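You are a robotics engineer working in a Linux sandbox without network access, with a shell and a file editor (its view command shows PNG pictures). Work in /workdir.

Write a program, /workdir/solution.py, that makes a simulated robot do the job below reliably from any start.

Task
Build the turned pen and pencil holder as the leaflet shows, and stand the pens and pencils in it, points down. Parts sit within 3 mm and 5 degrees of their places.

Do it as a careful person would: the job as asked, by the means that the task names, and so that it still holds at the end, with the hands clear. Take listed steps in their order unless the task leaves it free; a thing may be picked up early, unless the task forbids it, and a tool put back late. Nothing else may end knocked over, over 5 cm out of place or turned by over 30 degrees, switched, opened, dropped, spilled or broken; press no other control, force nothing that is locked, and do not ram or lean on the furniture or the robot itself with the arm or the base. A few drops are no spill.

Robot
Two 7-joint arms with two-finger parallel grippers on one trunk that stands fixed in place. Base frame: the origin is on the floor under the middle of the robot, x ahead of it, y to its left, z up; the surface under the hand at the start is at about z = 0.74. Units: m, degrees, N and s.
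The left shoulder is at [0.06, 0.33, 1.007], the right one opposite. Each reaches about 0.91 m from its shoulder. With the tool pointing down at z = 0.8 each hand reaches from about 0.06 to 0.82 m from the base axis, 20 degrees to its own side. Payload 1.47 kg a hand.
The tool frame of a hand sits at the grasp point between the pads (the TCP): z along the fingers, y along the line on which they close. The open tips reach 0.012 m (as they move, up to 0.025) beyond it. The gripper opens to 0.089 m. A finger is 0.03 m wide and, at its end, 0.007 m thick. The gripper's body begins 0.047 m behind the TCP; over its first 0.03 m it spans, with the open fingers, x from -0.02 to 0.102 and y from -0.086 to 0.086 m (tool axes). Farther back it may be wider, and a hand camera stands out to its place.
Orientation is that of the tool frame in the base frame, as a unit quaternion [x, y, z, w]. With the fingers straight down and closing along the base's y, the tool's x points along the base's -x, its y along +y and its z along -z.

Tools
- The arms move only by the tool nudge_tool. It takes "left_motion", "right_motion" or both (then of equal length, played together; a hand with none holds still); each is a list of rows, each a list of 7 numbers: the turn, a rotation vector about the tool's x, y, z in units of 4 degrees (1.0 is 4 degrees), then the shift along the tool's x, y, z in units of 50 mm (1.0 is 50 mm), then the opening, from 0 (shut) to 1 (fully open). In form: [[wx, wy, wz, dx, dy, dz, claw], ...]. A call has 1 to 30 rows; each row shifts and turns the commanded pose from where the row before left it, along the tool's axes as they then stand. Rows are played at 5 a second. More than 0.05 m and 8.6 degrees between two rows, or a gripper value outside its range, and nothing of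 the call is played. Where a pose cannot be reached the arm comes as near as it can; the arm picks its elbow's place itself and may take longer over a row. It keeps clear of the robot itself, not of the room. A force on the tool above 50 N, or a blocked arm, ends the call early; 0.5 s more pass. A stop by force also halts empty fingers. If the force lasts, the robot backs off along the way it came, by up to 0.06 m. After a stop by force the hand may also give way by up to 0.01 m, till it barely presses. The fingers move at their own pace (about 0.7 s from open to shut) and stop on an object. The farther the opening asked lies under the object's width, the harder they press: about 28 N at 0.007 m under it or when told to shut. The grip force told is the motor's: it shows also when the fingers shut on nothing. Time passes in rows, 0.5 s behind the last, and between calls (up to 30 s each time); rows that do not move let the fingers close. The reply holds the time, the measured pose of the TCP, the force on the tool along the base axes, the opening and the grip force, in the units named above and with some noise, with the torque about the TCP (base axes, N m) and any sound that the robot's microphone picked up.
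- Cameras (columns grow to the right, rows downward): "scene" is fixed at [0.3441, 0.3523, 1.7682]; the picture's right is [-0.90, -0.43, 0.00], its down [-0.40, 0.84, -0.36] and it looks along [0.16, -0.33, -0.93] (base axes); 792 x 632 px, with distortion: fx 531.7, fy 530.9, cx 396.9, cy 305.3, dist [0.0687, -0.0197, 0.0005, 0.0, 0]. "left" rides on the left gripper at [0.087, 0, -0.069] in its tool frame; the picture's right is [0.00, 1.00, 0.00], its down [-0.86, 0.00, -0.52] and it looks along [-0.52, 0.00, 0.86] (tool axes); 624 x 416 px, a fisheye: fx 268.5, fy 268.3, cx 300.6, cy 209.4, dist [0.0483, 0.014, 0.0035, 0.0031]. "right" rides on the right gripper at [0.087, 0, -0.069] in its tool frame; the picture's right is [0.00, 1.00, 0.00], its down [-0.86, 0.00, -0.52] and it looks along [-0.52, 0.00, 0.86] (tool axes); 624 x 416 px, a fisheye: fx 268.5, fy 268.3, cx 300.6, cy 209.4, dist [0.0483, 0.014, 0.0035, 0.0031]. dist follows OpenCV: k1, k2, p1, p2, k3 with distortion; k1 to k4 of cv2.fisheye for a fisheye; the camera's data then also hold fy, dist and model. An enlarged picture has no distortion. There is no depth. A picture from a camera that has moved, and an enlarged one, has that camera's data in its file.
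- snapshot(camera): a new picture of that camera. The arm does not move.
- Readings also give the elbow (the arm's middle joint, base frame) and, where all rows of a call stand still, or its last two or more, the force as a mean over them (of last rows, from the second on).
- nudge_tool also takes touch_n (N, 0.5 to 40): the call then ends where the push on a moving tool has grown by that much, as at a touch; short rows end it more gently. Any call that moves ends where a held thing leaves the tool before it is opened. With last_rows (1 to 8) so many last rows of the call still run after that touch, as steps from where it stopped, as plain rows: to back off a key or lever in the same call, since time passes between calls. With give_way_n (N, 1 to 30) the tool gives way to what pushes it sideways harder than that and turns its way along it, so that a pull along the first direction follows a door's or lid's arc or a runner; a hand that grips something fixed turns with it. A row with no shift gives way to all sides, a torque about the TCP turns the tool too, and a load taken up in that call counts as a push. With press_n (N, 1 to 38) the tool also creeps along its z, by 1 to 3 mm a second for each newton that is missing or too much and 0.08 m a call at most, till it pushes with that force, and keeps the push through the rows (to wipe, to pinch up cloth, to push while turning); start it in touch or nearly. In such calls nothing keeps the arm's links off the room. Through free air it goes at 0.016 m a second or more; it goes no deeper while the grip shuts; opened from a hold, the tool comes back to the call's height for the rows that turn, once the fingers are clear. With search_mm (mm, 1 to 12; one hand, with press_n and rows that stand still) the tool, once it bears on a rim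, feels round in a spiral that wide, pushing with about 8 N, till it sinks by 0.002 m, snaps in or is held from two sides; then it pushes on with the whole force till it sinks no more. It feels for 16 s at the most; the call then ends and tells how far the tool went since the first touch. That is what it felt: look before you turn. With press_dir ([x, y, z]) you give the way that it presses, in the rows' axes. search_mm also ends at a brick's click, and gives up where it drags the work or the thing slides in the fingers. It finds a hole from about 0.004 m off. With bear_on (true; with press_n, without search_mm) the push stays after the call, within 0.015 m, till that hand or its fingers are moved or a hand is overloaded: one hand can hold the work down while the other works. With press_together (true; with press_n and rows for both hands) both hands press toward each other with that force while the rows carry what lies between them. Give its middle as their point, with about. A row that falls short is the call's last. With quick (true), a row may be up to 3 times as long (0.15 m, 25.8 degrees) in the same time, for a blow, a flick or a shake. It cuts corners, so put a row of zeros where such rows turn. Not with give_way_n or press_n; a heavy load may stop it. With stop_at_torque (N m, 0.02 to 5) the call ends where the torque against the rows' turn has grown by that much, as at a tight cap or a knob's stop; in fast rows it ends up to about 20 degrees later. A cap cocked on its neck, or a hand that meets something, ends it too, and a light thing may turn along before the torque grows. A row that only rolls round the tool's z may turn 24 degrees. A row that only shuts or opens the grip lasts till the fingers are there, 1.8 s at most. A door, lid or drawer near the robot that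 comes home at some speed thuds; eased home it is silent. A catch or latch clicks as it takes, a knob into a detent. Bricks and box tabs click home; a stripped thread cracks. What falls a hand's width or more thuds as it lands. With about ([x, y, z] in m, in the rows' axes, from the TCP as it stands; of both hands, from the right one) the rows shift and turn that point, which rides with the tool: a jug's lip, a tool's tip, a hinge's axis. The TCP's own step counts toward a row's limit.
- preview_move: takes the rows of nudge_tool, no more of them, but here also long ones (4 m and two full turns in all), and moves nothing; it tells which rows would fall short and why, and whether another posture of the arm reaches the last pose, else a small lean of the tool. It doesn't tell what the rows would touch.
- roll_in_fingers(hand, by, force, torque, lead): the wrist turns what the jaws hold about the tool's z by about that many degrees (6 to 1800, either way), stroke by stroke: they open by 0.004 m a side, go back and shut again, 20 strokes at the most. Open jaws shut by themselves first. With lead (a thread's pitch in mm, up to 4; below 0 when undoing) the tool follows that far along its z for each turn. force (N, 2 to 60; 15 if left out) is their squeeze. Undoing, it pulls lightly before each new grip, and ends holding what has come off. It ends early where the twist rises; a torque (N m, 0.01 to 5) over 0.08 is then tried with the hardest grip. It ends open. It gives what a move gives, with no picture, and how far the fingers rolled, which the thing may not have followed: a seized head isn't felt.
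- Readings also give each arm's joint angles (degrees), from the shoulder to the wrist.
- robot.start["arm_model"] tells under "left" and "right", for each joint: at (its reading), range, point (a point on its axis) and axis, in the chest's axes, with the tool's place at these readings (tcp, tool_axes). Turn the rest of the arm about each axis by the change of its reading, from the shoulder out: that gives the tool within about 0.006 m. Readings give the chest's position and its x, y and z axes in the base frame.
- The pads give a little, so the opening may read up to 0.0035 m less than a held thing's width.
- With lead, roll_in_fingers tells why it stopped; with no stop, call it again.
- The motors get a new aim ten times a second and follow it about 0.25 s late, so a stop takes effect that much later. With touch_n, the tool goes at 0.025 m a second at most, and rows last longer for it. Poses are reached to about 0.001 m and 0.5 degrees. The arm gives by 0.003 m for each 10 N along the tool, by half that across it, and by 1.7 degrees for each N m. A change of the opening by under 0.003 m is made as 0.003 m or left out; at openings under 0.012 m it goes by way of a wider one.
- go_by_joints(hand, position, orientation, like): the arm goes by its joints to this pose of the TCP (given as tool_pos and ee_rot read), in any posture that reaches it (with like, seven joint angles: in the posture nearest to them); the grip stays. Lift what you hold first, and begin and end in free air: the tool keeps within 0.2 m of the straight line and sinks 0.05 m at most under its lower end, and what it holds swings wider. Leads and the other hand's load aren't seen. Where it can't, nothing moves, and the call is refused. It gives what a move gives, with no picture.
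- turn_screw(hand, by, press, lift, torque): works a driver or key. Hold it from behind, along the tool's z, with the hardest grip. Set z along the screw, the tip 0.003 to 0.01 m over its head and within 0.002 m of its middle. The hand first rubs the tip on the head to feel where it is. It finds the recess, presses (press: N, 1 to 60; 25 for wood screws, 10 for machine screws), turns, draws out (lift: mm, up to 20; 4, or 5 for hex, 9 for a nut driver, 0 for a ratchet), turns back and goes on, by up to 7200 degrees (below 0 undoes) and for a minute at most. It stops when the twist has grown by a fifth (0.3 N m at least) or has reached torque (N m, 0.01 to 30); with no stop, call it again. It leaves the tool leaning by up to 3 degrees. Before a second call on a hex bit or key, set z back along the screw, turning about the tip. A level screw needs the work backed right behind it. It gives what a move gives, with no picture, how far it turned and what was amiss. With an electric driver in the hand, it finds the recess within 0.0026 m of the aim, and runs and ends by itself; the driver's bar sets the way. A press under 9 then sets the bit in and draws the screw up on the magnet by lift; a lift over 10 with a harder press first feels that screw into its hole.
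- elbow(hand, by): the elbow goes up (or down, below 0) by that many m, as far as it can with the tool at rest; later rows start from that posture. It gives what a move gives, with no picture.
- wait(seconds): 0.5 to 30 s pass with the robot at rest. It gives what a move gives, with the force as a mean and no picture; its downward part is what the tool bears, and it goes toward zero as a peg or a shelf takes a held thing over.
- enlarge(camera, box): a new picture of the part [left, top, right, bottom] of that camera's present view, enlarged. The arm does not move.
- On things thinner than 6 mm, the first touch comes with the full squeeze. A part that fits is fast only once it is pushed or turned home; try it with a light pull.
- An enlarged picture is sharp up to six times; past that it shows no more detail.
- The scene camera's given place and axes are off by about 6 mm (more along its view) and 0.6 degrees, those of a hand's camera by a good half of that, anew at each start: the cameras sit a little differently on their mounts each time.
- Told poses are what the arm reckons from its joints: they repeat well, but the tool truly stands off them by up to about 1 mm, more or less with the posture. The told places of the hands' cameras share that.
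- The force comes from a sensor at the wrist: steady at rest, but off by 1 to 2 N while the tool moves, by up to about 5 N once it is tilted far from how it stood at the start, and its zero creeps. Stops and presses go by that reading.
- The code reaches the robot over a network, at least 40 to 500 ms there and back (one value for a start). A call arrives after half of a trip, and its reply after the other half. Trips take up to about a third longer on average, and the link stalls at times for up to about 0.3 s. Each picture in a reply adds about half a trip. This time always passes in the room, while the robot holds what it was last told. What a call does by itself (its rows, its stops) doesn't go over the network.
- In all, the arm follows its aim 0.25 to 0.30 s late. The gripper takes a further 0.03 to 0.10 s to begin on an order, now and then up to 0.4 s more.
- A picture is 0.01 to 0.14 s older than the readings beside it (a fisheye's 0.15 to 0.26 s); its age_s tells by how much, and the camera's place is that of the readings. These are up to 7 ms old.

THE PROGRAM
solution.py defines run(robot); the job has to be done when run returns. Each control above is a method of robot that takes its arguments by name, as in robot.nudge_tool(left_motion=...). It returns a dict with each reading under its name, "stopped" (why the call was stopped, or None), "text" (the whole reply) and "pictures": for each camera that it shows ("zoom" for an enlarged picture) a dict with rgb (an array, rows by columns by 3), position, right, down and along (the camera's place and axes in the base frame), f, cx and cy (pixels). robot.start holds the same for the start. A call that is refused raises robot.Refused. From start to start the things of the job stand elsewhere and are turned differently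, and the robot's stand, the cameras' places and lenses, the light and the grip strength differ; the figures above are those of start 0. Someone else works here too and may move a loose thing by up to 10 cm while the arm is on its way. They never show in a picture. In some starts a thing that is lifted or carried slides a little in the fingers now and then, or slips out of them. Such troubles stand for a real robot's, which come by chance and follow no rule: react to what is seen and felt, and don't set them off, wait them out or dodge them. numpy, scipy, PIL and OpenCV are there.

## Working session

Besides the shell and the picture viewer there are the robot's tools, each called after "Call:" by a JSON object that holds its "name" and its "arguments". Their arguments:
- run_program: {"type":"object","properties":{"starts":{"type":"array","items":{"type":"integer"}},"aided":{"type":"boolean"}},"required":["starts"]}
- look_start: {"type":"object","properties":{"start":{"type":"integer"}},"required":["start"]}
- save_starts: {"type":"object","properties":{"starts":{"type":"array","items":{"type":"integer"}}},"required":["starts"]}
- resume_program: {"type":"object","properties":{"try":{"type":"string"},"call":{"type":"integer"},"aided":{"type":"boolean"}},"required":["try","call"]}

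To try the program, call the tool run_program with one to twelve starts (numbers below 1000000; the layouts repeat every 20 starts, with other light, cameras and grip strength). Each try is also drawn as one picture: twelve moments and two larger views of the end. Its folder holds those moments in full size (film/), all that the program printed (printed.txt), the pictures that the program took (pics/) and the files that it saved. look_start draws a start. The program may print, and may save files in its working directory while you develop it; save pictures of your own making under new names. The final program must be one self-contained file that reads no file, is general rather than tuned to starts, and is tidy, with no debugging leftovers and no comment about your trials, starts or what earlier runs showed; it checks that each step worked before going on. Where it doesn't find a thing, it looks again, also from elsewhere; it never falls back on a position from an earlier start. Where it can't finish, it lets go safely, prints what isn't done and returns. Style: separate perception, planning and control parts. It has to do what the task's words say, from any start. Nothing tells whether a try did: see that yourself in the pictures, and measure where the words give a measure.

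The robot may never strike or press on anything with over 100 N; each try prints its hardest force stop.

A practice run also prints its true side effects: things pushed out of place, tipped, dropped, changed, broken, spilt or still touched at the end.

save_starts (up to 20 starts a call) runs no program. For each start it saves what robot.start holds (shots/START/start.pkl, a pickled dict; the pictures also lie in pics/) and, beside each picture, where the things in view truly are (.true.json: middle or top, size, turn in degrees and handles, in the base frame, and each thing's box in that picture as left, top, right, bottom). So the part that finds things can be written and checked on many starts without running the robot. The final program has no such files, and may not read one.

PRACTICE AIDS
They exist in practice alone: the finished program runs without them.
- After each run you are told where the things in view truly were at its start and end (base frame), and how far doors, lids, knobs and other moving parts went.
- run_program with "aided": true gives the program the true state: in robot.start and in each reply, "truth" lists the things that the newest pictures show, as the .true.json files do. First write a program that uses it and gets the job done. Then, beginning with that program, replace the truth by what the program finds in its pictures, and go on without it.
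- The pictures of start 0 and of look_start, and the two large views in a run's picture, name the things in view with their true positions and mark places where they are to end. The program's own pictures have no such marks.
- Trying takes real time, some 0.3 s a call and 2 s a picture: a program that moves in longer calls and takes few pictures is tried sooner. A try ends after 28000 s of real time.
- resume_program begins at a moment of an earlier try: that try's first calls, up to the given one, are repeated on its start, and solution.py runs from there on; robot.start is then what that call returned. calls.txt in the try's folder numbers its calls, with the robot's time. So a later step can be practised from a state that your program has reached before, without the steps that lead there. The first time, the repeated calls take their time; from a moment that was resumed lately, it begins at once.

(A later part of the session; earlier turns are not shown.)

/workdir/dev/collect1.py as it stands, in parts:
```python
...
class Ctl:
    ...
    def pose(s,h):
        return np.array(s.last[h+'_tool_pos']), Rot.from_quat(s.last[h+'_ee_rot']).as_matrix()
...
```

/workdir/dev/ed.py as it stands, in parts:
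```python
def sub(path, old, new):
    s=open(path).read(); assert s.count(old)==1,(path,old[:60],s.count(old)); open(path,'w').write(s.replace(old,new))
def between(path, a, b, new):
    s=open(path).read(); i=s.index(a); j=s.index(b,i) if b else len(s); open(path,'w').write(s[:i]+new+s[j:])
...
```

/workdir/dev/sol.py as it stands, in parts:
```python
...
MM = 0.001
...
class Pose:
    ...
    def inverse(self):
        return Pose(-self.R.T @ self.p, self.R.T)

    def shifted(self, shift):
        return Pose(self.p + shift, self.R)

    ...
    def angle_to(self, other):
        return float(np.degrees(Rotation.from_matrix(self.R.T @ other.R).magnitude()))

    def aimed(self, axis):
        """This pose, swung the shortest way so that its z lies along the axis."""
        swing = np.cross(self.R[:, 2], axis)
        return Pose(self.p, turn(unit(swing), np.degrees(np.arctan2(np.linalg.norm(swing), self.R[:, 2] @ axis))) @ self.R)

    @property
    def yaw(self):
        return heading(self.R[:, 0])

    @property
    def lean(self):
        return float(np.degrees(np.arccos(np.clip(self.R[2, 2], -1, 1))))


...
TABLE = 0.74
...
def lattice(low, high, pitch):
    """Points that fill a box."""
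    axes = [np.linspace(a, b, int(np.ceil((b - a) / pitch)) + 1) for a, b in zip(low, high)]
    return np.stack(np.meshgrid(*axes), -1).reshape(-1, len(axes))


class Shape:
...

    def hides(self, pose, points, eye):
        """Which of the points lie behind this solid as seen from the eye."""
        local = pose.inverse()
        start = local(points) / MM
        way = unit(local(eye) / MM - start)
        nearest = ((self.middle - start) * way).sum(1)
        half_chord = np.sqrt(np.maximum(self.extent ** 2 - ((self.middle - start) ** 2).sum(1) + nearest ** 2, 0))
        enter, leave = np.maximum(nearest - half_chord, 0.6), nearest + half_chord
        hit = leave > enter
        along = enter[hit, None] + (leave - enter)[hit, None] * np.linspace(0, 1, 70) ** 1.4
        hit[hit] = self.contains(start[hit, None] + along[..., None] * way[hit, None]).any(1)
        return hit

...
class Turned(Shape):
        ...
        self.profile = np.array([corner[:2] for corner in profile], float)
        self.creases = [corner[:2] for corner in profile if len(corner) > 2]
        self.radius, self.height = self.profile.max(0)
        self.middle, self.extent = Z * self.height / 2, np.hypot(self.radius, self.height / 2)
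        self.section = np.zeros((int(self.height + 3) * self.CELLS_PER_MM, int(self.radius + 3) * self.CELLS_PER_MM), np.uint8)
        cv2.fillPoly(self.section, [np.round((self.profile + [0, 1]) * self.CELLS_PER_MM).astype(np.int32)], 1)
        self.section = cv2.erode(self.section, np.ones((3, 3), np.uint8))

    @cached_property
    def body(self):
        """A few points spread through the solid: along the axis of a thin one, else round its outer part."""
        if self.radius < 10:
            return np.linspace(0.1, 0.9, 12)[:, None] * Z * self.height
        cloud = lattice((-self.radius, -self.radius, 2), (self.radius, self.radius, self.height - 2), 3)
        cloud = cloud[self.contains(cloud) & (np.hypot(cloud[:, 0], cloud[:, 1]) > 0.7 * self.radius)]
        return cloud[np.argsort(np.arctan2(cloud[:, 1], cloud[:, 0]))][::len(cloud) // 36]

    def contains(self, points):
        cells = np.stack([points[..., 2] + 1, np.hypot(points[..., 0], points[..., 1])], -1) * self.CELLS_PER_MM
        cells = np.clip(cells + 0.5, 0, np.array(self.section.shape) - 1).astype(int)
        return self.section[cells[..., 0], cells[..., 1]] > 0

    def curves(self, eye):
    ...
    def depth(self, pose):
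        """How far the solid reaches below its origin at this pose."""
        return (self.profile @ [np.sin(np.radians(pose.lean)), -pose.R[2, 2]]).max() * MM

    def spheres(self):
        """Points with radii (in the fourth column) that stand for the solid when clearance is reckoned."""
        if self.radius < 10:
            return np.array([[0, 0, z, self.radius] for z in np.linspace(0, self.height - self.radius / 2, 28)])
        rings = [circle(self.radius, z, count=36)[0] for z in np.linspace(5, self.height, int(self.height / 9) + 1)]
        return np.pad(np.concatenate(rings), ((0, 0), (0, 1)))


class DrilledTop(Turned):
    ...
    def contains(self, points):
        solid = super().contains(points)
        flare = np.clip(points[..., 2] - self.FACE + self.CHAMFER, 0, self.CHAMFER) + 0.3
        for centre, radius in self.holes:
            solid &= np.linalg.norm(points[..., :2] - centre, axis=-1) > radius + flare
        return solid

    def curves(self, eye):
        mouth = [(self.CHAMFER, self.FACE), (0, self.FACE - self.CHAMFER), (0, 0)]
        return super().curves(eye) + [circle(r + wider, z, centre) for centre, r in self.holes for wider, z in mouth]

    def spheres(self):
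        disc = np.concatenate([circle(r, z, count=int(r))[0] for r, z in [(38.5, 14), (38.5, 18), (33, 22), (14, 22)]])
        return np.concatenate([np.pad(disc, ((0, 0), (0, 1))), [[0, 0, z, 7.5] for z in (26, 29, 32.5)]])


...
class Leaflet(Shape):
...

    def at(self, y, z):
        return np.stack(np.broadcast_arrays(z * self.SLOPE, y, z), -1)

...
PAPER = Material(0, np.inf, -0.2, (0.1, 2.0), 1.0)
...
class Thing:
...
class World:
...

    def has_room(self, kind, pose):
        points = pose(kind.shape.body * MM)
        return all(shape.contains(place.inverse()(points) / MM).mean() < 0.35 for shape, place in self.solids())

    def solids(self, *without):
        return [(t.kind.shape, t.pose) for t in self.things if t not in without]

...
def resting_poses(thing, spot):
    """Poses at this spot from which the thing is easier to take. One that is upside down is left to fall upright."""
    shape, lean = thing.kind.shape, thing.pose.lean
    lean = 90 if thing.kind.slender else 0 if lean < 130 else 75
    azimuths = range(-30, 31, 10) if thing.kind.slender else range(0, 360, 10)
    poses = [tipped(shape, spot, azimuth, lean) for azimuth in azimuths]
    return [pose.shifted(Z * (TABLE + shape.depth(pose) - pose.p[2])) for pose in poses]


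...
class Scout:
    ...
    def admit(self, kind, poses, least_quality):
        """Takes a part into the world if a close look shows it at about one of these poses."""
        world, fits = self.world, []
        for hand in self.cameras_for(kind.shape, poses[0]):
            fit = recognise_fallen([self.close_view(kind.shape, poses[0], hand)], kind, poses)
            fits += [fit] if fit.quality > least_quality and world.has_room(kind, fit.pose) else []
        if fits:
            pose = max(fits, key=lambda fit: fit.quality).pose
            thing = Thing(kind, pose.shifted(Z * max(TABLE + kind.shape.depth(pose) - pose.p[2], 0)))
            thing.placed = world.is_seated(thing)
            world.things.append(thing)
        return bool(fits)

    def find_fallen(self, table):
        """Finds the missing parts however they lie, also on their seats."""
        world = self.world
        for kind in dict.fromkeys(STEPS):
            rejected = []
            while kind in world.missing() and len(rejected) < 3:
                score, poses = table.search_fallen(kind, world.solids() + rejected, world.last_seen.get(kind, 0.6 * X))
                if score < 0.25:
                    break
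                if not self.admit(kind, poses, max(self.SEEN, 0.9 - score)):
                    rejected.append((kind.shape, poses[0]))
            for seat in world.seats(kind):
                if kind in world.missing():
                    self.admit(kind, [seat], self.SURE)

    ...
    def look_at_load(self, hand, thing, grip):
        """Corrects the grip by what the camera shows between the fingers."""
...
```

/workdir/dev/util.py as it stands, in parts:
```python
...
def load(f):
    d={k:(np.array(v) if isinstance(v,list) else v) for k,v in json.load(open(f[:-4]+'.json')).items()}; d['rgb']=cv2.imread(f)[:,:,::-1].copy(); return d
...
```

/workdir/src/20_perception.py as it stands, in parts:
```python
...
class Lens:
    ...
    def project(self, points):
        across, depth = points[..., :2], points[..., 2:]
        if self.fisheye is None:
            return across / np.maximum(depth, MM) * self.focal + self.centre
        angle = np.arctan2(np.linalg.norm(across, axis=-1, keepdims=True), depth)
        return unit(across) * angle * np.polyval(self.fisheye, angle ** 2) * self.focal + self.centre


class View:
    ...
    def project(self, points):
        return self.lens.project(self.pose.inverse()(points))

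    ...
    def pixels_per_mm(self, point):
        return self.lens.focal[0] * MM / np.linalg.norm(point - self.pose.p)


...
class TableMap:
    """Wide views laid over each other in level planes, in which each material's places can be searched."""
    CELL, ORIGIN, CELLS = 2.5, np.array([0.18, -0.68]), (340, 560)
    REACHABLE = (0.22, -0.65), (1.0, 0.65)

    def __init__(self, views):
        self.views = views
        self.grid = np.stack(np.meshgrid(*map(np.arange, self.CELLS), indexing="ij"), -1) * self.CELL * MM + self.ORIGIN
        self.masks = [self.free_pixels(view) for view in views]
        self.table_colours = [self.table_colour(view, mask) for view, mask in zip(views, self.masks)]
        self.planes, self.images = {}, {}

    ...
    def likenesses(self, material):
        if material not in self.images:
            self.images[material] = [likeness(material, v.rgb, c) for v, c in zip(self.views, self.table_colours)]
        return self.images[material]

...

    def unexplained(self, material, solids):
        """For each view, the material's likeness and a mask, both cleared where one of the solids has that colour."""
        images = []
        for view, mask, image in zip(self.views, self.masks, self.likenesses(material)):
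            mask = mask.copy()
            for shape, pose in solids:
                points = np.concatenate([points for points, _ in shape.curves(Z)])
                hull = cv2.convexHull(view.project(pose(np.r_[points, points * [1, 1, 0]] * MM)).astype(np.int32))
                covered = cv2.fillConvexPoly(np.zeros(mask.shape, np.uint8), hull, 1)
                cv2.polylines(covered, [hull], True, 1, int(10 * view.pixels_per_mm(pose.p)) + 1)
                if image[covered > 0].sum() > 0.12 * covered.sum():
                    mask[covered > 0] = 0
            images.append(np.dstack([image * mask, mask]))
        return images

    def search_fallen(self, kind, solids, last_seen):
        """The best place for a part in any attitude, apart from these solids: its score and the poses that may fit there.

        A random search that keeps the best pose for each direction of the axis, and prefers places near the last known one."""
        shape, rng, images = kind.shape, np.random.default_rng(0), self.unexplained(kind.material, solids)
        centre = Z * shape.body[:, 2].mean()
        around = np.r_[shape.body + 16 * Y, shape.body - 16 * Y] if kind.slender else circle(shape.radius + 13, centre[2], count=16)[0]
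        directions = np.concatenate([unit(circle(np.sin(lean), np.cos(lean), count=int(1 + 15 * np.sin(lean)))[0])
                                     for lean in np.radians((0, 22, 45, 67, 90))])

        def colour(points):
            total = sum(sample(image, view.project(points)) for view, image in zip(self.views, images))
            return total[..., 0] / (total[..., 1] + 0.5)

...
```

```bash
cd /workdir; sed -n 290,560p src/40_control.py; cat dev/build.py dev/rec.py dev/drop.py dev/tr.sh dev/ed.py
```

```text
    MOST_ATTEMPTS = 10

    def __init__(self, robot):
        self.rig, self.world = Rig(robot), World()
        self.scout, self.planner = Scout(self.rig, self.world), Planner(robot.start, self.world)
        self.loads = {}

    # ---- Getting about -----------------------------------------------------------------------------------------------

    def lookout(self, hand, x, y, azimuth):
        side = 1 if hand == "left" else -1
        return Pose((x, side * y, self.LOOKOUT_HEIGHT), leaning_tool(side * azimuth, self.LOOKOUT_TILT))

    def check_load(self, hand):
        if hand in self.loads and not self.rig.holds(hand):
            raise Setback(f"the {self.loads[hand].thing.kind.name} has slipped out of the fingers")

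    def expect(self, hand, arrived, where):
        self.check_load(hand)
        if not arrived:
            raise Setback(f"the {hand} hand was held up {where}")

    def travel(self, hand, goal):
        rig, load = self.rig, self.loads.get(hand)
        if np.linalg.norm(rig.tool(hand).p - goal.p) > 3 * MM or rig.tool(hand).angle_to(goal) > 2:
            carried = (load.thing, load.grip) if load else ()
            self.expect(hand, rig.swing(hand, self.planner.route(hand, rig.posture(hand), goal, rig.opening(hand), *carried)), "on its way")

    def park(self, hand):
        self.travel(hand, self.lookout(hand, *self.LOOKOUTS[0][0]))

    def prepare(self):
        """Brings the arms into their working posture and calibrates the cameras."""
        for hand in HANDS:
            home = self.lookout(hand, *self.LOOKOUTS[0][0])
            self.expect(hand, self.rig.swing(hand, [(home, self.planner.arms[hand].solve([home])[0][0])]), "on its way")
        for hand in HANDS:
            self.scout.calibrate(hand)

    def survey(self):
        """Finds all loose things anew, from further places if some are missing."""
        views = []
        for spots in self.LOOKOUTS:
            for spot in spots:
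                for hand in HANDS:
                    self.travel(hand, self.lookout(hand, *spot))
                views += [self.rig.wide_view(hand) for hand in HANDS]
            self.world.things = [t for t in self.world.things if t.placed or t.kind in (RACK, LEAFLET)]
            self.scout.take_stock(views)
            if not self.world.missing():
                break
        self.world.current = True

    # ---- Taking ------------------------------------------------------------------------------------------------------

    def reach_for(self, plan):
        """Brings the open fingers round the thing, steered by two looks at it."""
        rig, hand, thing = self.rig, plan.hand, plan.thing
        held = plan.station.tool.inverse() @ thing.pose
        rig.set_opening(hand, plan.grip.opening)
        self.travel(hand, plan.station.tool.shifted(Z * HOVER))
        thing.pose = self.scout.look_at(hand, thing, 10)
        goal = thing.pose @ held.inverse()
        between_pads = unit(Z - goal.R[2, 1] * goal.R[:, 1])
        rig.follow(hand, [goal.shifted(between_pads * HOVER * 0.8)])
        if not rig.follow(hand, [goal], 5, touch_n=6) and np.linalg.norm(rig.tool(hand).p - goal.p) > 4 * MM:
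            raise Setback(f"the fingers met something beside the {thing.kind.name}")
        thing.pose = self.scout.look_at(hand, thing, 3)
        if thing.kind.slender and not thing.stands:
            rig.shift(hand, -Z * 5 * MM, 1, touch_n=3)
            rig.follow(hand, [rig.tool(hand).shifted(Z * 0.5 * MM)], in_touch=True)

    def grasp(self, plan):
        rig, hand, thing = self.rig, plan.hand, plan.thing
        self.reach_for(plan)
        rig.set_opening(hand, max(plan.grip.width - 9, 0))
        if abs(rig.opening(hand) - plan.grip.width) > 3:
            raise Setback(f"the fingers missed the {thing.kind.name}")
        self.loads[hand] = Load(thing, replace(plan.grip, pose=rig.tool(hand).inverse() @ thing.pose), thing.pose)

    def take(self, plan):
        self.park(other_hand(plan.hand))
        self.grasp(plan)
        rise = max(self.planner.rise(plan.thing, plan.thing.pose), 0.02)
        self.expect(plan.hand, self.rig.shift(plan.hand, Z * rise), "when lifting")

    def release(self, hand):
        load = self.loads.pop(hand)
        load.thing.pose = self.rig.tool(hand) @ load.grip.pose
        self.rig.set_opening(hand, load.grip.release)

    def station_for(self, hand, targets):
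        load = self.loads[hand]
        station = self.planner.settings(hand, load.thing, [load.grip], targets)[0]
        if station is None:
            raise Setback(f"the {load.thing.kind.name} can't be set down as it is held")
        return station

    def hand_over(self, giver):
        """Holds a pen upright and lets the other hand take it by its top; returns that hand."""
        rig, world, load = self.rig, self.world, self.loads[giver]
        offering = self.planner.offering(giver, load.thing, load.grip)
        if offering is None:
            raise Setback(f"the {load.thing.kind.name} can't be held up")
        self.travel(giver, offering)
        load.thing.pose = rig.tool(giver) @ load.grip.pose
        plan = self.planner.take_over(load.thing, giver, rig.tool(giver))
        if plan is None:
            raise Setback(f"the other hand can't take the {load.thing.kind.name}")
        with world.supposing(world.things + [Thing(HAND, rig.tool(giver))]):
            self.grasp(plan)
        self.release(giver)
        self.expect(giver, rig.shift(giver, -Planner.DRAW_BACK * rig.tool(giver).R[:, 2], 20), "when drawing back")
        self.park(giver)
        return plan.hand

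    # ---- Setting down ------------------------------------------------------------------------------------------------

    def lower(self, hand, goal, pressing):
        """Lowers the load to the goal in small steps and gives way to what pushes it aside. False if it sticks on the way."""
        rig, idle = self.rig, self.rig.force(hand)
        for _ in range(60):
            push, above = rig.force(hand) - idle, rig.tool(hand).p[2] - goal.p[2]
            if push[2] > (13 if pressing else 7) or above < (0.9 * MM if push[2] > 2 or not pressing else -4 * MM):
                break
            aside = 0.35 * MM * push * [1, 1, 0] if np.hypot(*push[:2]) > 0.8 else 0
            step = 2.5 * MM if pressing else np.clip(above, MM, 5 * MM)
            self.expect(hand, rig.shift(hand, aside - Z * step, 2.5, in_touch=True), "when lowering")
        rig.follow(hand, [rig.tool(hand)], in_touch=True)
        return rig.tool(hand).p[2] - goal.p[2] < 2 * MM

    def set_down(self, hand, targets):
        """Puts the load down at one of these poses away from the holder."""
        rig, thing = self.rig, self.loads[hand].thing
        goal = self.station_for(hand, targets).tool
        self.travel(hand, goal.shifted(Z * max(self.planner.rise(thing, goal @ self.loads[hand].grip.pose), HOVER)))
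        if rig.follow(hand, [goal.shifted(Z * 0.006)], 5, touch_n=4):
            self.lower(hand, goal, pressing=True)
        self.check_load(hand)
        self.release(hand)
        rig.shift(hand, Z * HOVER)

    def stand_off(self, hand, goal):
        """A pose short of the goal from which the camera sees the support past the load."""
        load = self.loads[hand]
        tool = goal.shifted(Z * self.planner.rise(load.thing, goal @ load.grip.pose)
                            + np.cross(goal.R[:, 1], Z) * (load.thing.kind.shape.radius + 35) * MM)
        gripper, spheres = Gripper(load.grip.width), self.world.spheres(load.thing)
        while clearance(tool, gripper, spheres, (load.thing.kind.shape, load.grip.pose)) < Planner.CARRY_GAP:
            tool = tool.shifted(Z * 0.01)
        return tool

    def fit_in(self, hand):
        """Sets the load on its seat, and checks that it sits there."""
        rig, world, load = self.rig, self.world, self.loads[hand]
        thing, grip, kind = load.thing, load.grip, load.thing.kind
        self.scout.look_at_load(hand, thing, grip)
        station, support = self.station_for(hand, self.planner.seat_targets(kind)), world.support(kind)
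        target = station.tool @ grip.pose
        lift = Z * (target.p[2] - world.nearest_seat(kind, target).p[2])
        self.travel(hand, self.stand_off(hand, station.tool))
        self.scout.look_at_load(hand, thing, grip)
        self.scout.look_at_holder(hand, support)
        seat = world.nearest_seat(kind, target)
        target = seat.shifted(lift)
        mouth = support.pose.p[2] + (TOP.shape.FACE if kind.slender else support.kind.shape.height) * MM
        entry, goal = Z * (mouth - target.p[2]), target @ grip.pose.inverse()
        over = Pose([*goal.p[:2], rig.aims[hand].p[2]], goal.R)
        self.expect(hand, rig.follow(hand, [over, goal.shifted(entry + Z * 0.008)], 15), "over the holder")
        self.scout.look_at_load(hand, thing, grip)
        goal = target @ grip.pose.inverse()
        self.expect(hand, rig.follow(hand, [goal.shifted(entry + Z * 0.003)]), "over the holder")
        if not self.lower(hand, goal, pressing=not kind.slender):
            rig.follow(hand, [over])
            raise Setback(f"the {kind.name} doesn't go home")
        self.check_load(hand)
        self.release(hand)
        rig.shift(hand, Z * HOVER)
        thing.pose = seat
        thing.pose = self.scout.look_at(hand, thing, 3)
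        if not world.is_seated(thing):
            raise Setback(f"the {kind.name} doesn't sit right")
        if kind in STACK[:-1]:
            with suppress(Setback):
                self.scout.look_at_holder(hand, world.one(BASE))
        thing.placed = True

    # ---- The job -----------------------------------------------------------------------------------------------------

    def advance(self, kind):
        """Makes one move toward getting a part of this kind seated."""
        loose = sorted(self.world.all(kind, placed=False), key=lambda t: (not t.stands, t.pose.p[0]))
        if not loose:
            raise Setback(f"the {kind.name} can't be found")
        plan = next(filter(None, map(self.planner.plan, loose)), None) or self.planner.make_way(loose[0])
        if plan is None:
            raise Setback(f"the {kind.name} can't be reached")
        self.planner.failed.append(plan)
        self.take(plan)
        if plan.purpose == MOVE:
            self.set_down(plan.hand, plan.targets)
            self.world.current = False
        else:
            self.fit_in(self.hand_over(plan.hand) if plan.purpose == HAND_OVER else plan.hand)
        self.planner.failed.pop()

    def put_back(self, hand):
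        """Sets the load down where it came from or on a free spot; failing that, right below the hand."""
        rig, load = self.rig, self.loads[hand]
        choices = [resting_poses(load.thing, spot) for spot in self.world.free_spots(load.thing)]
        if load.origin.lean < 8 and load.origin.p[2] < TABLE + 0.012:
            choices.insert(0, attitudes(load.thing.kind, load.origin))
        for targets in choices:
            with suppress(Setback):
                self.park(other_hand(hand))
                return self.set_down(hand, targets)
            if not rig.holds(hand):
                return None
        rig.shift(hand, Z * (TABLE - rig.tool(hand).p[2]), 5, touch_n=4)
        return self.release(hand)

    def free_hands(self):
        """Gets both hands empty and away from the things."""
        rig = self.rig
        if len(self.loads) == 2 and all(map(rig.holds, HANDS)):
            self.release(next(iter(self.loads)))
        for hand in sorted(HANDS, key=lambda hand: hand in self.loads and rig.holds(hand)):
            if hand in self.loads and rig.holds(hand):
                self.put_back(hand)
            if hand in self.loads:
                self.world.lose(self.loads.pop(hand).thing, rig.tool(hand).p)
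            if rig.holds(hand):
                rig.set_opening(hand, min(rig.opening(hand) + 8, Gripper.FULL_OPENING))
            rig.shift(hand, Z * np.clip(self.LOOKOUT_HEIGHT - rig.tool(hand).p[2], 0, HOVER))

    def work_on(self, kind):
        """Seats the parts of this kind, as far as that can be done."""
        world, attempts = self.world, 0
        while kind in world.undone() and attempts < self.MOST_ATTEMPTS:
            steps_left = len(world.undone())
            try:
                if not world.current:
                    self.survey()
                if kind in world.undone() and not world.support(kind):
                    return
                if kind in world.undone():
                    self.advance(kind)
            except Setback as setback:
                print(f"Setback: {setback}.")
                world.current = False
                with suppress(Setback):
                    self.free_hands()
            attempts = 0 if len(world.undone()) < steps_left else attempts + 1

    def build(self):
        self.prepare()
        for kind in dict.fromkeys(STEPS):
            self.work_on(kind)
        for hand in HANDS:
            with suppress(Setback):
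                self.park(hand)
        undone = ", ".join(kind.name for kind in self.world.undone())
        print(f"Not in place: {undone}." if undone else "The holder is built and the pens and pencils stand in it.")


def run(robot):
    Job(robot).build()
import glob,sys
src=''.join(open(f).read() for f in sorted(glob.glob('/workdir/src/*.py')))
open('/workdir/dev/sol.py','w').write(src)
if len(sys.argv)>1:
    extra='' if sys.argv[1]=='final' else ''.join(open('/workdir/dev/'+f).read() for f in sys.argv[1:])
    open('/workdir/solution.py','w').write(src+extra)


# ---- development recorder -------------------------------------------------------------------------------------------
import os, pickle, time, traceback
_LOG = open('trace.txt', 'w'); _S = dict(n=0, rig=None, truth=None, fits=[], tables=[], frame=Pose())
def _log(*a):
    print(*[np.round(x, 2).tolist() if isinstance(x, np.ndarray) else round(float(x), 2) if isinstance(x, (float, np.floating)) else x for x in a], file=_LOG, flush=True)
def _n(): return '#%d' % _S['n']
_call = Rig.call
def _rcall(self, control, **kw):
    _S['rig'] = self; _S['n'] += 1
    try: r = _call(self, control, **kw)
    except Setback as e: _S['n'] -= 1; _log(' ', _n(), 'REFUSED', e); raise
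    if r.get('truth') and r.get('pictures'): _S['truth'] = r['truth']
    if r.get('stopped'): _log(' ', _n(), 'STOPPED', r['stopped'][:110])
    for line in r['text'].split('\n'):
        if any(w in line.lower() for w in ('sound', 'thud', 'click', 'heard')): _log(' ', _n(), 'TEXT', line[:200])
    return r
Rig.call = _rcall
_follow = Rig.follow
def _rfollow(self, hand, poses, stride=10.0, **o):
    p0 = self.tool(hand).p; ok = _follow(self, hand, poses, stride, **o); t = self.tool(hand)
    _log(' ', _n(), 'move', hand[0], '%.1fmm' % (np.linalg.norm(poses[-1].p - p0) / MM), 'err', (t.p - poses[-1].p) / MM, t.angle_to(poses[-1]), 'F', self.force(hand), '' if ok else 'NOT OK', o or '')
    return ok
Rig.follow = _rfollow
_swing = Rig.swing
def _rswing(self, hand, legs):
    c = self.state['clock']; ok = _swing(self, hand, legs); t = self.tool(hand)
    _log(' ', _n(), 'swing', hand[0], len(legs), 'legs %.1fs' % (self.state['clock'] - c), 'top %.3f' % max(l[0].p[2] for l in legs), 'to', np.round(t.p, 3).tolist(), 'err', (t.p - legs[-1][0].p) / MM, t.angle_to(legs[-1][0]), '' if ok else 'NOT OK', np.round(np.degrees(self.posture(hand))).astype(int), 'off', np.degrees(np.abs(self.posture(hand) - legs[-1][1]).max()))
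    return ok
Rig.swing = _rswing
_NAMES = {id(k.shape): k.name for k in (BASE, *STEPS, RACK, LEAFLET)}
def _truth_error(name, shape, pose):
    tn = {'pen': 'turned pen', 'pencil': 'green pencil', 'rack': 'drying block'}.get(name, name)
    T = [t for t in _S['truth'] or [] if t['name'] == tn]
    if not T: return ''
    c = pose(Z * shape.height / 2 * MM); t = min(T, key=lambda t: np.linalg.norm(c - t['centre']))
    return 'TRUTH d=%s tilt %s' % (np.round((c - t['centre']) / MM, 1).tolist(), t['tilt']) + (' dyaw %.1f' % wrap(pose.yaw - t['yaw'], 120) if name in ('drilled top', 'desk base') else '')
def _record(tag, views, shape, pose, fit, extra=''):
    name = _NAMES.get(id(shape), '?'); w = _S['frame'] @ fit.pose if fit.pose.p[2] < 0.5 else fit.pose
    _log(' ', _n(), tag, name, 'q', fit.quality, 'n', fit.count, 'moved', (fit.pose.p - pose.p) / MM, 'lean', w.lean, 'turned', fit.pose.angle_to(pose), _truth_error(name, shape, w), extra)
    for v in views if len(views) <= 2 else ():
        im = np.clip(255 * (v.rgb / 255) ** 0.75, 0, 255).astype(np.uint8)[:, :, ::-1].copy()
        for u in v.project(shape.edges(fit.pose, v.pose.p, v.blockers)[0]):
            if np.abs(u).max() < 3000: cv2.circle(im, (int(round(u[0])), int(round(u[1]))), 1, (255, 255, 0), -1)
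        cv2.putText(im, '%d %s q%.2f' % (v.n, name, fit.quality), (5, 20), 0, .7, (0, 255, 255), 2)
        cv2.imwrite('fit_%03d_%s.jpg' % (v.n, name.replace(' ', '_')), im)
        _S['fits'].append(dict(n=v.n, at=_S['n'], tag=tag, name=name, q=fit.quality, cam=(v.pose.p, v.pose.R), start=(pose.p, pose.R), fit=(fit.pose.p, fit.pose.R), truth=_S['truth'], blockers=_blk(v)))
def _blk(v): return [(_NAMES.get(id(s)) or s.half * 2, p.p, p.R) for s, p in v.blockers]
def _wrap_fit(fname, by_kind):
    inner = globals()[fname]
    def outer(views, what, pose, *a, **kw):
        depth = _S.get('depth', 0); _S['depth'] = depth + 1
        try: fit = inner(views, what, pose, *a, **kw)
        finally: _S['depth'] = depth
        if depth == 0: _record(fname, views, what.shape if by_kind else what, pose[0] if isinstance(pose, list) else pose, fit)
        return fit
    globals()[fname] = outer
_wrap_fit('locate', False)
for _f in ('refine', 'recognise', 'recognise_rod', 'recognise_fallen'):
    if _f in globals(): _wrap_fit(_f, True)
_vi = View.__init__
def _rvi(self, *a, **kw): _vi(self, *a, **kw); self.n = _S['n']
View.__init__ = _rvi
_cf = View.change_frame
def _rcf(self, frame): _S['frame'] = frame; _cf(self, frame)
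View.change_frame = _rcf
_ts = Scout.take_stock
def _rts(self, views, *a):
    _S['tables'].append(dict(n=_S['n'], views=[dict(n=v.n, cam=(v.pose.p, v.pose.R), blockers=_blk(v)) for v in views], truth=_S['truth'], things=[(t.kind.name, t.pose.p, t.pose.R, t.placed) for t in self.world.things]))
    t = time.time(); _ts(self, views, *a); _log(_n(), 'STOCK', len(views), 'views, missing', [k.name for k in self.world.missing()], '%.0fs' % (time.time() - t))
Scout.take_stock = _rts
_sr = TableMap.search_fallen
def _rsr(self, kind, *a):
    score, poses = _sr(self, kind, *a); pose = poses[0]; _log(' ', _n(), 'fallen', kind.name, len(poses), score, np.round(pose(kind.shape.middle * MM), 3).tolist(), 'lean', pose.lean, _truth_error(kind.name, kind.shape, pose)); return score, poses
TableMap.search_fallen = _rsr
_take = Job.take
def _rtake(self, r):
    _log(_n(), 'PLAN', r.thing.kind.name, r.purpose, np.round(r.thing.middle, 3).tolist(), 'lean %.0f' % r.thing.pose.lean, 'cost', r.cost, r.hand, 'tilt %.0f' % (180 - r.station.tool.lean), 'az %.0f' % heading(np.cross(Z, r.station.tool.R[:, 1])), 't=%.0f' % self.rig.state['clock'])
    return _take(self, r)
Job.take = _rtake
_si = Setback.__init__
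def _rsi(self, *a): Exception.__init__(self, *a); _log(_n(), 'SETBACK', *a)
Setback.__init__ = _rsi
_is = World.is_seated
def _ris(self, thing):
    ok = _is(self, thing)
    if self.support(thing.kind) and self.seats(thing.kind): _log(_n(), 'SEATED' if ok else 'UNSEATED', thing.kind.name, (thing.pose.p - self.nearest_seat(thing.kind, thing.pose).p) / MM, thing.pose.lean)
    return ok
World.is_seated = _ris
_run = run
def run(robot):
    try: _run(robot)
    except Exception: _log(traceback.format_exc()); print(traceback.format_exc()[-200:])
    T = robot.snapshot(camera='scene').get('truth')
    if T:
        B = [t for t in T if t['name'] == 'desk base']
        if B:
            b = upright(B[0]['centre'], B[0]['yaw']); o = []
            for k in (*STACK, DISH):
                for t in T:
                    if t['name'] == k.name: d = b.inverse()(t['centre']) / MM - X * (52 if k is DISH else -38); o.append('%s %.1f/%.0f' % (k.name[:4], np.hypot(*d[:2]), d[2]) + (' t%d' % t['tilt'] if t['tilt'] else '') + (' y%.0f' % wrap(t['yaw'] - b.yaw, 120) if k is TOP else ''))
            o += ['%s%.0f/%d' % (t['name'][0], (t['centre'][2] - b.p[2]) / MM, t['tilt']) for t in T if t['name'] in ('turned pen', 'green pencil')]
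            _log('END', *o)
    pickle.dump(_S['fits'], open('fits.pkl', 'wb')); pickle.dump(_S['tables'], open('tables.pkl', 'wb'))

# ---- development: let go of some loads on the way, to practise recovery ----------------------------------------------
_DROP = dict(kinds={k: 1 for k in STEPS}, rng=None, job=None)
_ji = Job.__init__
def _dji(self, robot): _ji(self, robot); _DROP['job'] = self; _DROP['rng'] = np.random.default_rng(int(abs(self.rig.mounts['left'].p[0] + robot.start['pictures']['scene']['position'][0]) * 1e6))
Job.__init__ = _dji
_dsw = Rig.swing
def _dswing(self, hand, legs):
    load = _DROP['job'].loads.get(hand)
    if load and _DROP['kinds'].get(load.thing.kind, 0) > 0 and _DROP['rng'].random() < 0.7:
        _DROP['kinds'][load.thing.kind] -= 1
        pts = [self.tool(hand)] + [l[0] for l in legs]; d = np.r_[0, np.cumsum([np.linalg.norm(a.p - b.p) for a, b in zip(pts, pts[1:])])]
        at = _DROP['rng'].uniform(0.05, 1) * d[-1]; k = int(np.searchsorted(d, at)) - 1
        _dsw(self, hand, legs[:k]) if k else None
        asked = self.asked_opening[hand]; a = self.aims[hand]; b = a.toward(pts[k + 1], (at - d[k]) / (d[k + 1] - d[k]))
        n = int(max(np.linalg.norm(b.p - a.p) / 0.025, a.angle_to(b) / 6)) + 1; path = [a.toward(b, s) for s in np.linspace(0, 1, n + 1)]
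        rows = [self.row(hand, u, v) for u, v in zip(path, path[1:])]; rows[-1][6] = min(1, (load.grip.width + 9) / 89)
        self.call('nudge_tool', **{hand + '_motion': rows + [[0] * 6 + [rows[-1][6]]] * 6}); self.aims[hand] = self.tool(hand)
        _log(_n(), 'DROPPED', load.thing.kind.name, np.round((self.tool(hand) @ load.grip.pose).p, 3).tolist())
        self.set_opening(hand, asked); return False
    return _dsw(self, hand, legs)
Rig.swing = _dswing
#!/bin/bash
# usage: tr.sh RUNPREFIX  -> condensed trace
for d in /workdir/runs/$1*; do echo "== $(basename $d)"; grep -E "SETBACK|DROPPED|REFUSED|left the tool|UNSEATED|END|Error|File|PLAN.*(move|hand over)|missing \['" $d/trace.txt | sed -E 's/ moved \[[^]]*\]//; s/ turned [0-9.]+//; s/recognise_fallen/rf/; s/STOPPED.*left the tool.*/SLIP/; s/TRUTH //' | cut -c1-${2:-150}; done
def sub(path, old, new):
    s=open(path).read(); assert s.count(old)==1,(path,old[:60],s.count(old)); open(path,'w').write(s.replace(old,new))
def between(path, a, b, new):
    s=open(path).read(); i=s.index(a); j=s.index(b,i) if b else len(s); open(path,'w').write(s[:i]+new+s[j:])
H,M,P,L,C,R=['/workdir/'+f for f in('src/00_head.py','src/10_models.py','src/20_perception.py','src/30_planning.py','src/40_control.py','dev/rec.py')]
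```

```bash
cd /workdir && cp -r src dev/src_v3 && cd dev && python3 - <<'E'
from ed import *
# 1: masks of known things, phantom pens, floating parts
between(P, "    def unexplained(self, material, solids):", "    def search_fallen(", '''    def unexplained(self, material, things):
        """For each view, the material's likeness and a mask, both cleared where one of the things has that colour."""
        images = []
        for view, mask, image in zip(self.views, self.masks, self.likenesses(material)):
            mask = mask.copy()
            for thing in things:
                hull = cv2.convexHull(view.project(thing.pose(thing.kind.shape.outline * MM)).astype(np.int32))
                covered = cv2.fillConvexPoly(np.zeros(mask.shape, np.uint8), hull, 1)
                margin = 9 if thing.kind.slender else 5
                cv2.polylines(covered, [hull], True, 1, int(2 * margin * view.pixels_per_mm(thing.pose.p)) + 1)
                if thing.kind.material in (material, PAPER) or image[covered > 0].sum() > 0.12 * covered.sum():
                    mask[covered > 0] = 0
            images.append(np.dstack([image * mask, mask]))
        return images

''')
sub(P, '''    def search_fallen(self, kind, solids, last_seen):
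        """The best place for a part in any attitude, apart from these solids:''', '''    def search_fallen(self, kind, things, last_seen):
        """The best place for a part in any attitude, apart from these things:''')
sub(P, "self.unexplained(kind.material, solids)", "self.unexplained(kind.material, things)")
sub(P, "REACHABLE = (0.22, -0.65), (1.0, 0.65)", "REACHABLE = (0.28, -0.65), (1.0, 0.65)")
sub(M, '''    def hides(self, pose, points, eye):''', '''    @cached_property
    def outline(self):
        """Points whose hull holds the solid."""
        points = np.concatenate([points for points, _ in self.curves(Z)])
        return np.r_[points, points * [1, 1, 0]]

    def hides(self, pose, points, eye):''')
sub(M, '''    def at(self, y, z):''', '''    @property
    def outline(self):
        return self.at(*lattice((-self.HALF_WIDTH, 0), (self.HALF_WIDTH, self.height), 40).T)

    def at(self, y, z):''')
between(L, "    def has_room(self, kind, pose):", "    def solids(", '''    def can_be(self, kind, pose):
        """Whether a part can rest at this pose: neither within another thing nor in mid-air."""
        points, shape = pose(kind.shape.body * MM), kind.shape
        for thing in self.things:
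            local = thing.pose.inverse()(points) / MM
            shaft = np.hypot(local[:, 0], local[:, 1]) < 10 if kind.slender and thing.kind.slender else False
            if np.mean(thing.kind.shape.contains(local) | shaft) > 0.35:
                return False
        gaps = np.linalg.norm(self.spheres()[:, None, :3] - points, axis=2)
        borne = pose.p[2] - shape.depth(pose) < TABLE + 0.012 or gaps.min(initial=np.inf) < 0.02
        return borne and not (kind.slender and pose.lean > 135)

''')
sub(C, "world.has_room(kind, fit.pose)", "world.can_be(kind, fit.pose)")
sub(C, '''                score, poses = table.search_fallen(kind, world.solids() + rejected, world.last_seen.get(kind, 0.6 * X))
                if score < 0.25:
                    break
                if not self.admit(kind, poses, max(self.SEEN, 0.9 - score)):
                    rejected.append((kind.shape, poses[0]))''', '''                score, poses = table.search_fallen(kind, world.things + rejected, world.last_seen.get(kind, 0.6 * X))
                if score < 0.12:
                    break
                if not self.admit(kind, poses, np.clip(0.9 - score, self.SEEN, self.SURE)):
                    rejected.append(Thing(kind, poses[0]))''')
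# 2: lifts
sub(L, '''    return [pose.shifted(Z * (TABLE + shape.depth(pose) - pose.p[2])) for pose in poses]''',
 '''    return [pose.shifted(Z * (TABLE + shape.depth(pose) - pose.p[2] + lift * MM)) for lift in (0, 4) for pose in poses]''')
# 4: giver looks at its load
sub(C, '''        rig, world, load = self.rig, self.world, self.loads[giver]
        offering =''', '''        rig, world, load = self.rig, self.world, self.loads[giver]
        self.scout.look_at_load(giver, load.thing, load.grip)
        offering =''')
E
cd /workdir; python3 dev/build.py rec.py; cat dev/t28.py; cat dev/refit.py
```

```text
# offline: coarse fallen search + fine fit on recorded close views
from refit import *
import time
for run in sys.argv[1:]:
  Ts=tables(run); F=records(run); seen=set()
  for t in Ts[1:]:
    tm=None
    for kind in dict.fromkeys(STEPS):
        for x in true_of(t,kind):
            flat=abs(x['foot_top_z'][0]-TABLE)<.002 and x['tilt']<2
            seated=any(n==kind.name and pl and level_distance(p,x['centre'])<.012 for n,p,R,pl in t['things'])
            key=(kind.name,tuple(np.round(x['centre'],2)),len(t['views']))
            if flat or seated or (kind.slender and x['tilt']<8) or key in seen: continue
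            seen.add(key); tm=tm or TableMap([view_of(v) for v in t['views']])
            solids=[(KINDS[n].shape,Pose(p,R)) for n,p,R,pl in t['things']]
            for k in dict.fromkeys(STEPS):
                solids+=[(k.shape,upright([*y['centre'][:2],y['foot_top_z'][0]])) for y in true_of(t,k) if y is not x and y['tilt']<8]
            t0=time.time(); s,poses=tm.search_fallen(kind,solids,np.array(x['centre'])+[.05,.05,0]); t1=time.time()
            err=lambda p:np.round((p(kind.shape.middle*MM)-x['centre'])/MM).astype(int).tolist()
            print(run,t['n'],len(t['views']),kind.name,'tilt',x['tilt'],'score %.2f'%s,err(poses[0]),[int(p.lean) for p in poses],'%.1fs'%(t1-t0))
            for f in F:
                if t['n']<f['n']<t['n']+25 and f['name']==kind.name and level_distance(Pose(*f['start'])(kind.shape.middle*MM),x['centre'])<.025:
                    t0=time.time(); fit=recognise_fallen([view_of(f)],kind,poses); print('     fit',f['n'],'q %.2f'%fit.quality,err(fit.pose),'lean %.0f'%fit.pose.lean,'%.0fs'%(time.time()-t0))
import sys,glob; sys.path.insert(0,'/workdir/dev')
from util import *
from sol import *
KINDS={k.name:k for k in (BASE,*STEPS,RACK,LEAFLET)}
def records(run):
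    d=glob.glob('/workdir/runs/%s*'%run)[0]; out=[]
    calls=[int(l.split()[0]) for l in open(d+'/calls.txt') if l.split()[-1] in('enlarge','snapshot')]
    files=[x for x in sorted(glob.glob(d+'/pics/*.png'),key=lambda x:int(x.split('/')[-1].split('_')[0])) if '/000_' not in x]
    assert len(calls)==len(files),(len(calls),len(files))
    M=dict(zip(calls,files))
    for f in pickle.load(open(d+'/fits.pkl','rb')):
        f['file']=M[f['n']]; out.append(f)
    return out
def view_of(f):
    bl=[(KINDS[n].shape if isinstance(n,str) else Gripper(n),Pose(p,R)) for n,p,R in f['blockers']]
    return View(load(f['file']),Pose(*f['cam']),bl)
def overlay(v,shape,pose,k=1):
    im=np.clip(255*(v.rgb/255)**0.75,0,255).astype(np.uint8); im=cv2.resize(im,None,fx=k,fy=k,interpolation=cv2.INTER_CUBIC)
    for u in v.project(shape.edges(pose,v.pose.p,v.blockers)[0]):
        if np.abs(u).max()<3000: cv2.circle(im,(int(round((u[0]+.5)*k-.5)),int(round((u[1]+.5)*k-.5))),1,(0,255,255),-1)
    return im
def files_of(d):
    calls=[int(l.split()[0]) for l in open(d+'/calls.txt') if l.split()[-1] in('enlarge','snapshot')]
    files=[x for x in sorted(glob.glob(d+'/pics/*.png'),key=lambda x:int(x.split('/')[-1].split('_')[0])) if '/000_' not in x]
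    assert len(calls)==len(files),(len(calls),len(files))
    return files,calls
def tables(run):
    d=glob.glob('/workdir/runs/%s'%run)[0]; files,calls=files_of(d); M=dict(zip(calls,files)); out=[]
    for t in pickle.load(open(d+'/tables.pkl','rb')):
        for v in t['views']: v['file']=M[v['n']]
        out.append(t)
    return out
TN={'pen':'turned pen','pencil':'green pencil','rack':'drying block'}
def true_of(t,kind): return [x for x in t['truth'] if x['name']==TN.get(kind.name,kind.name)]
```

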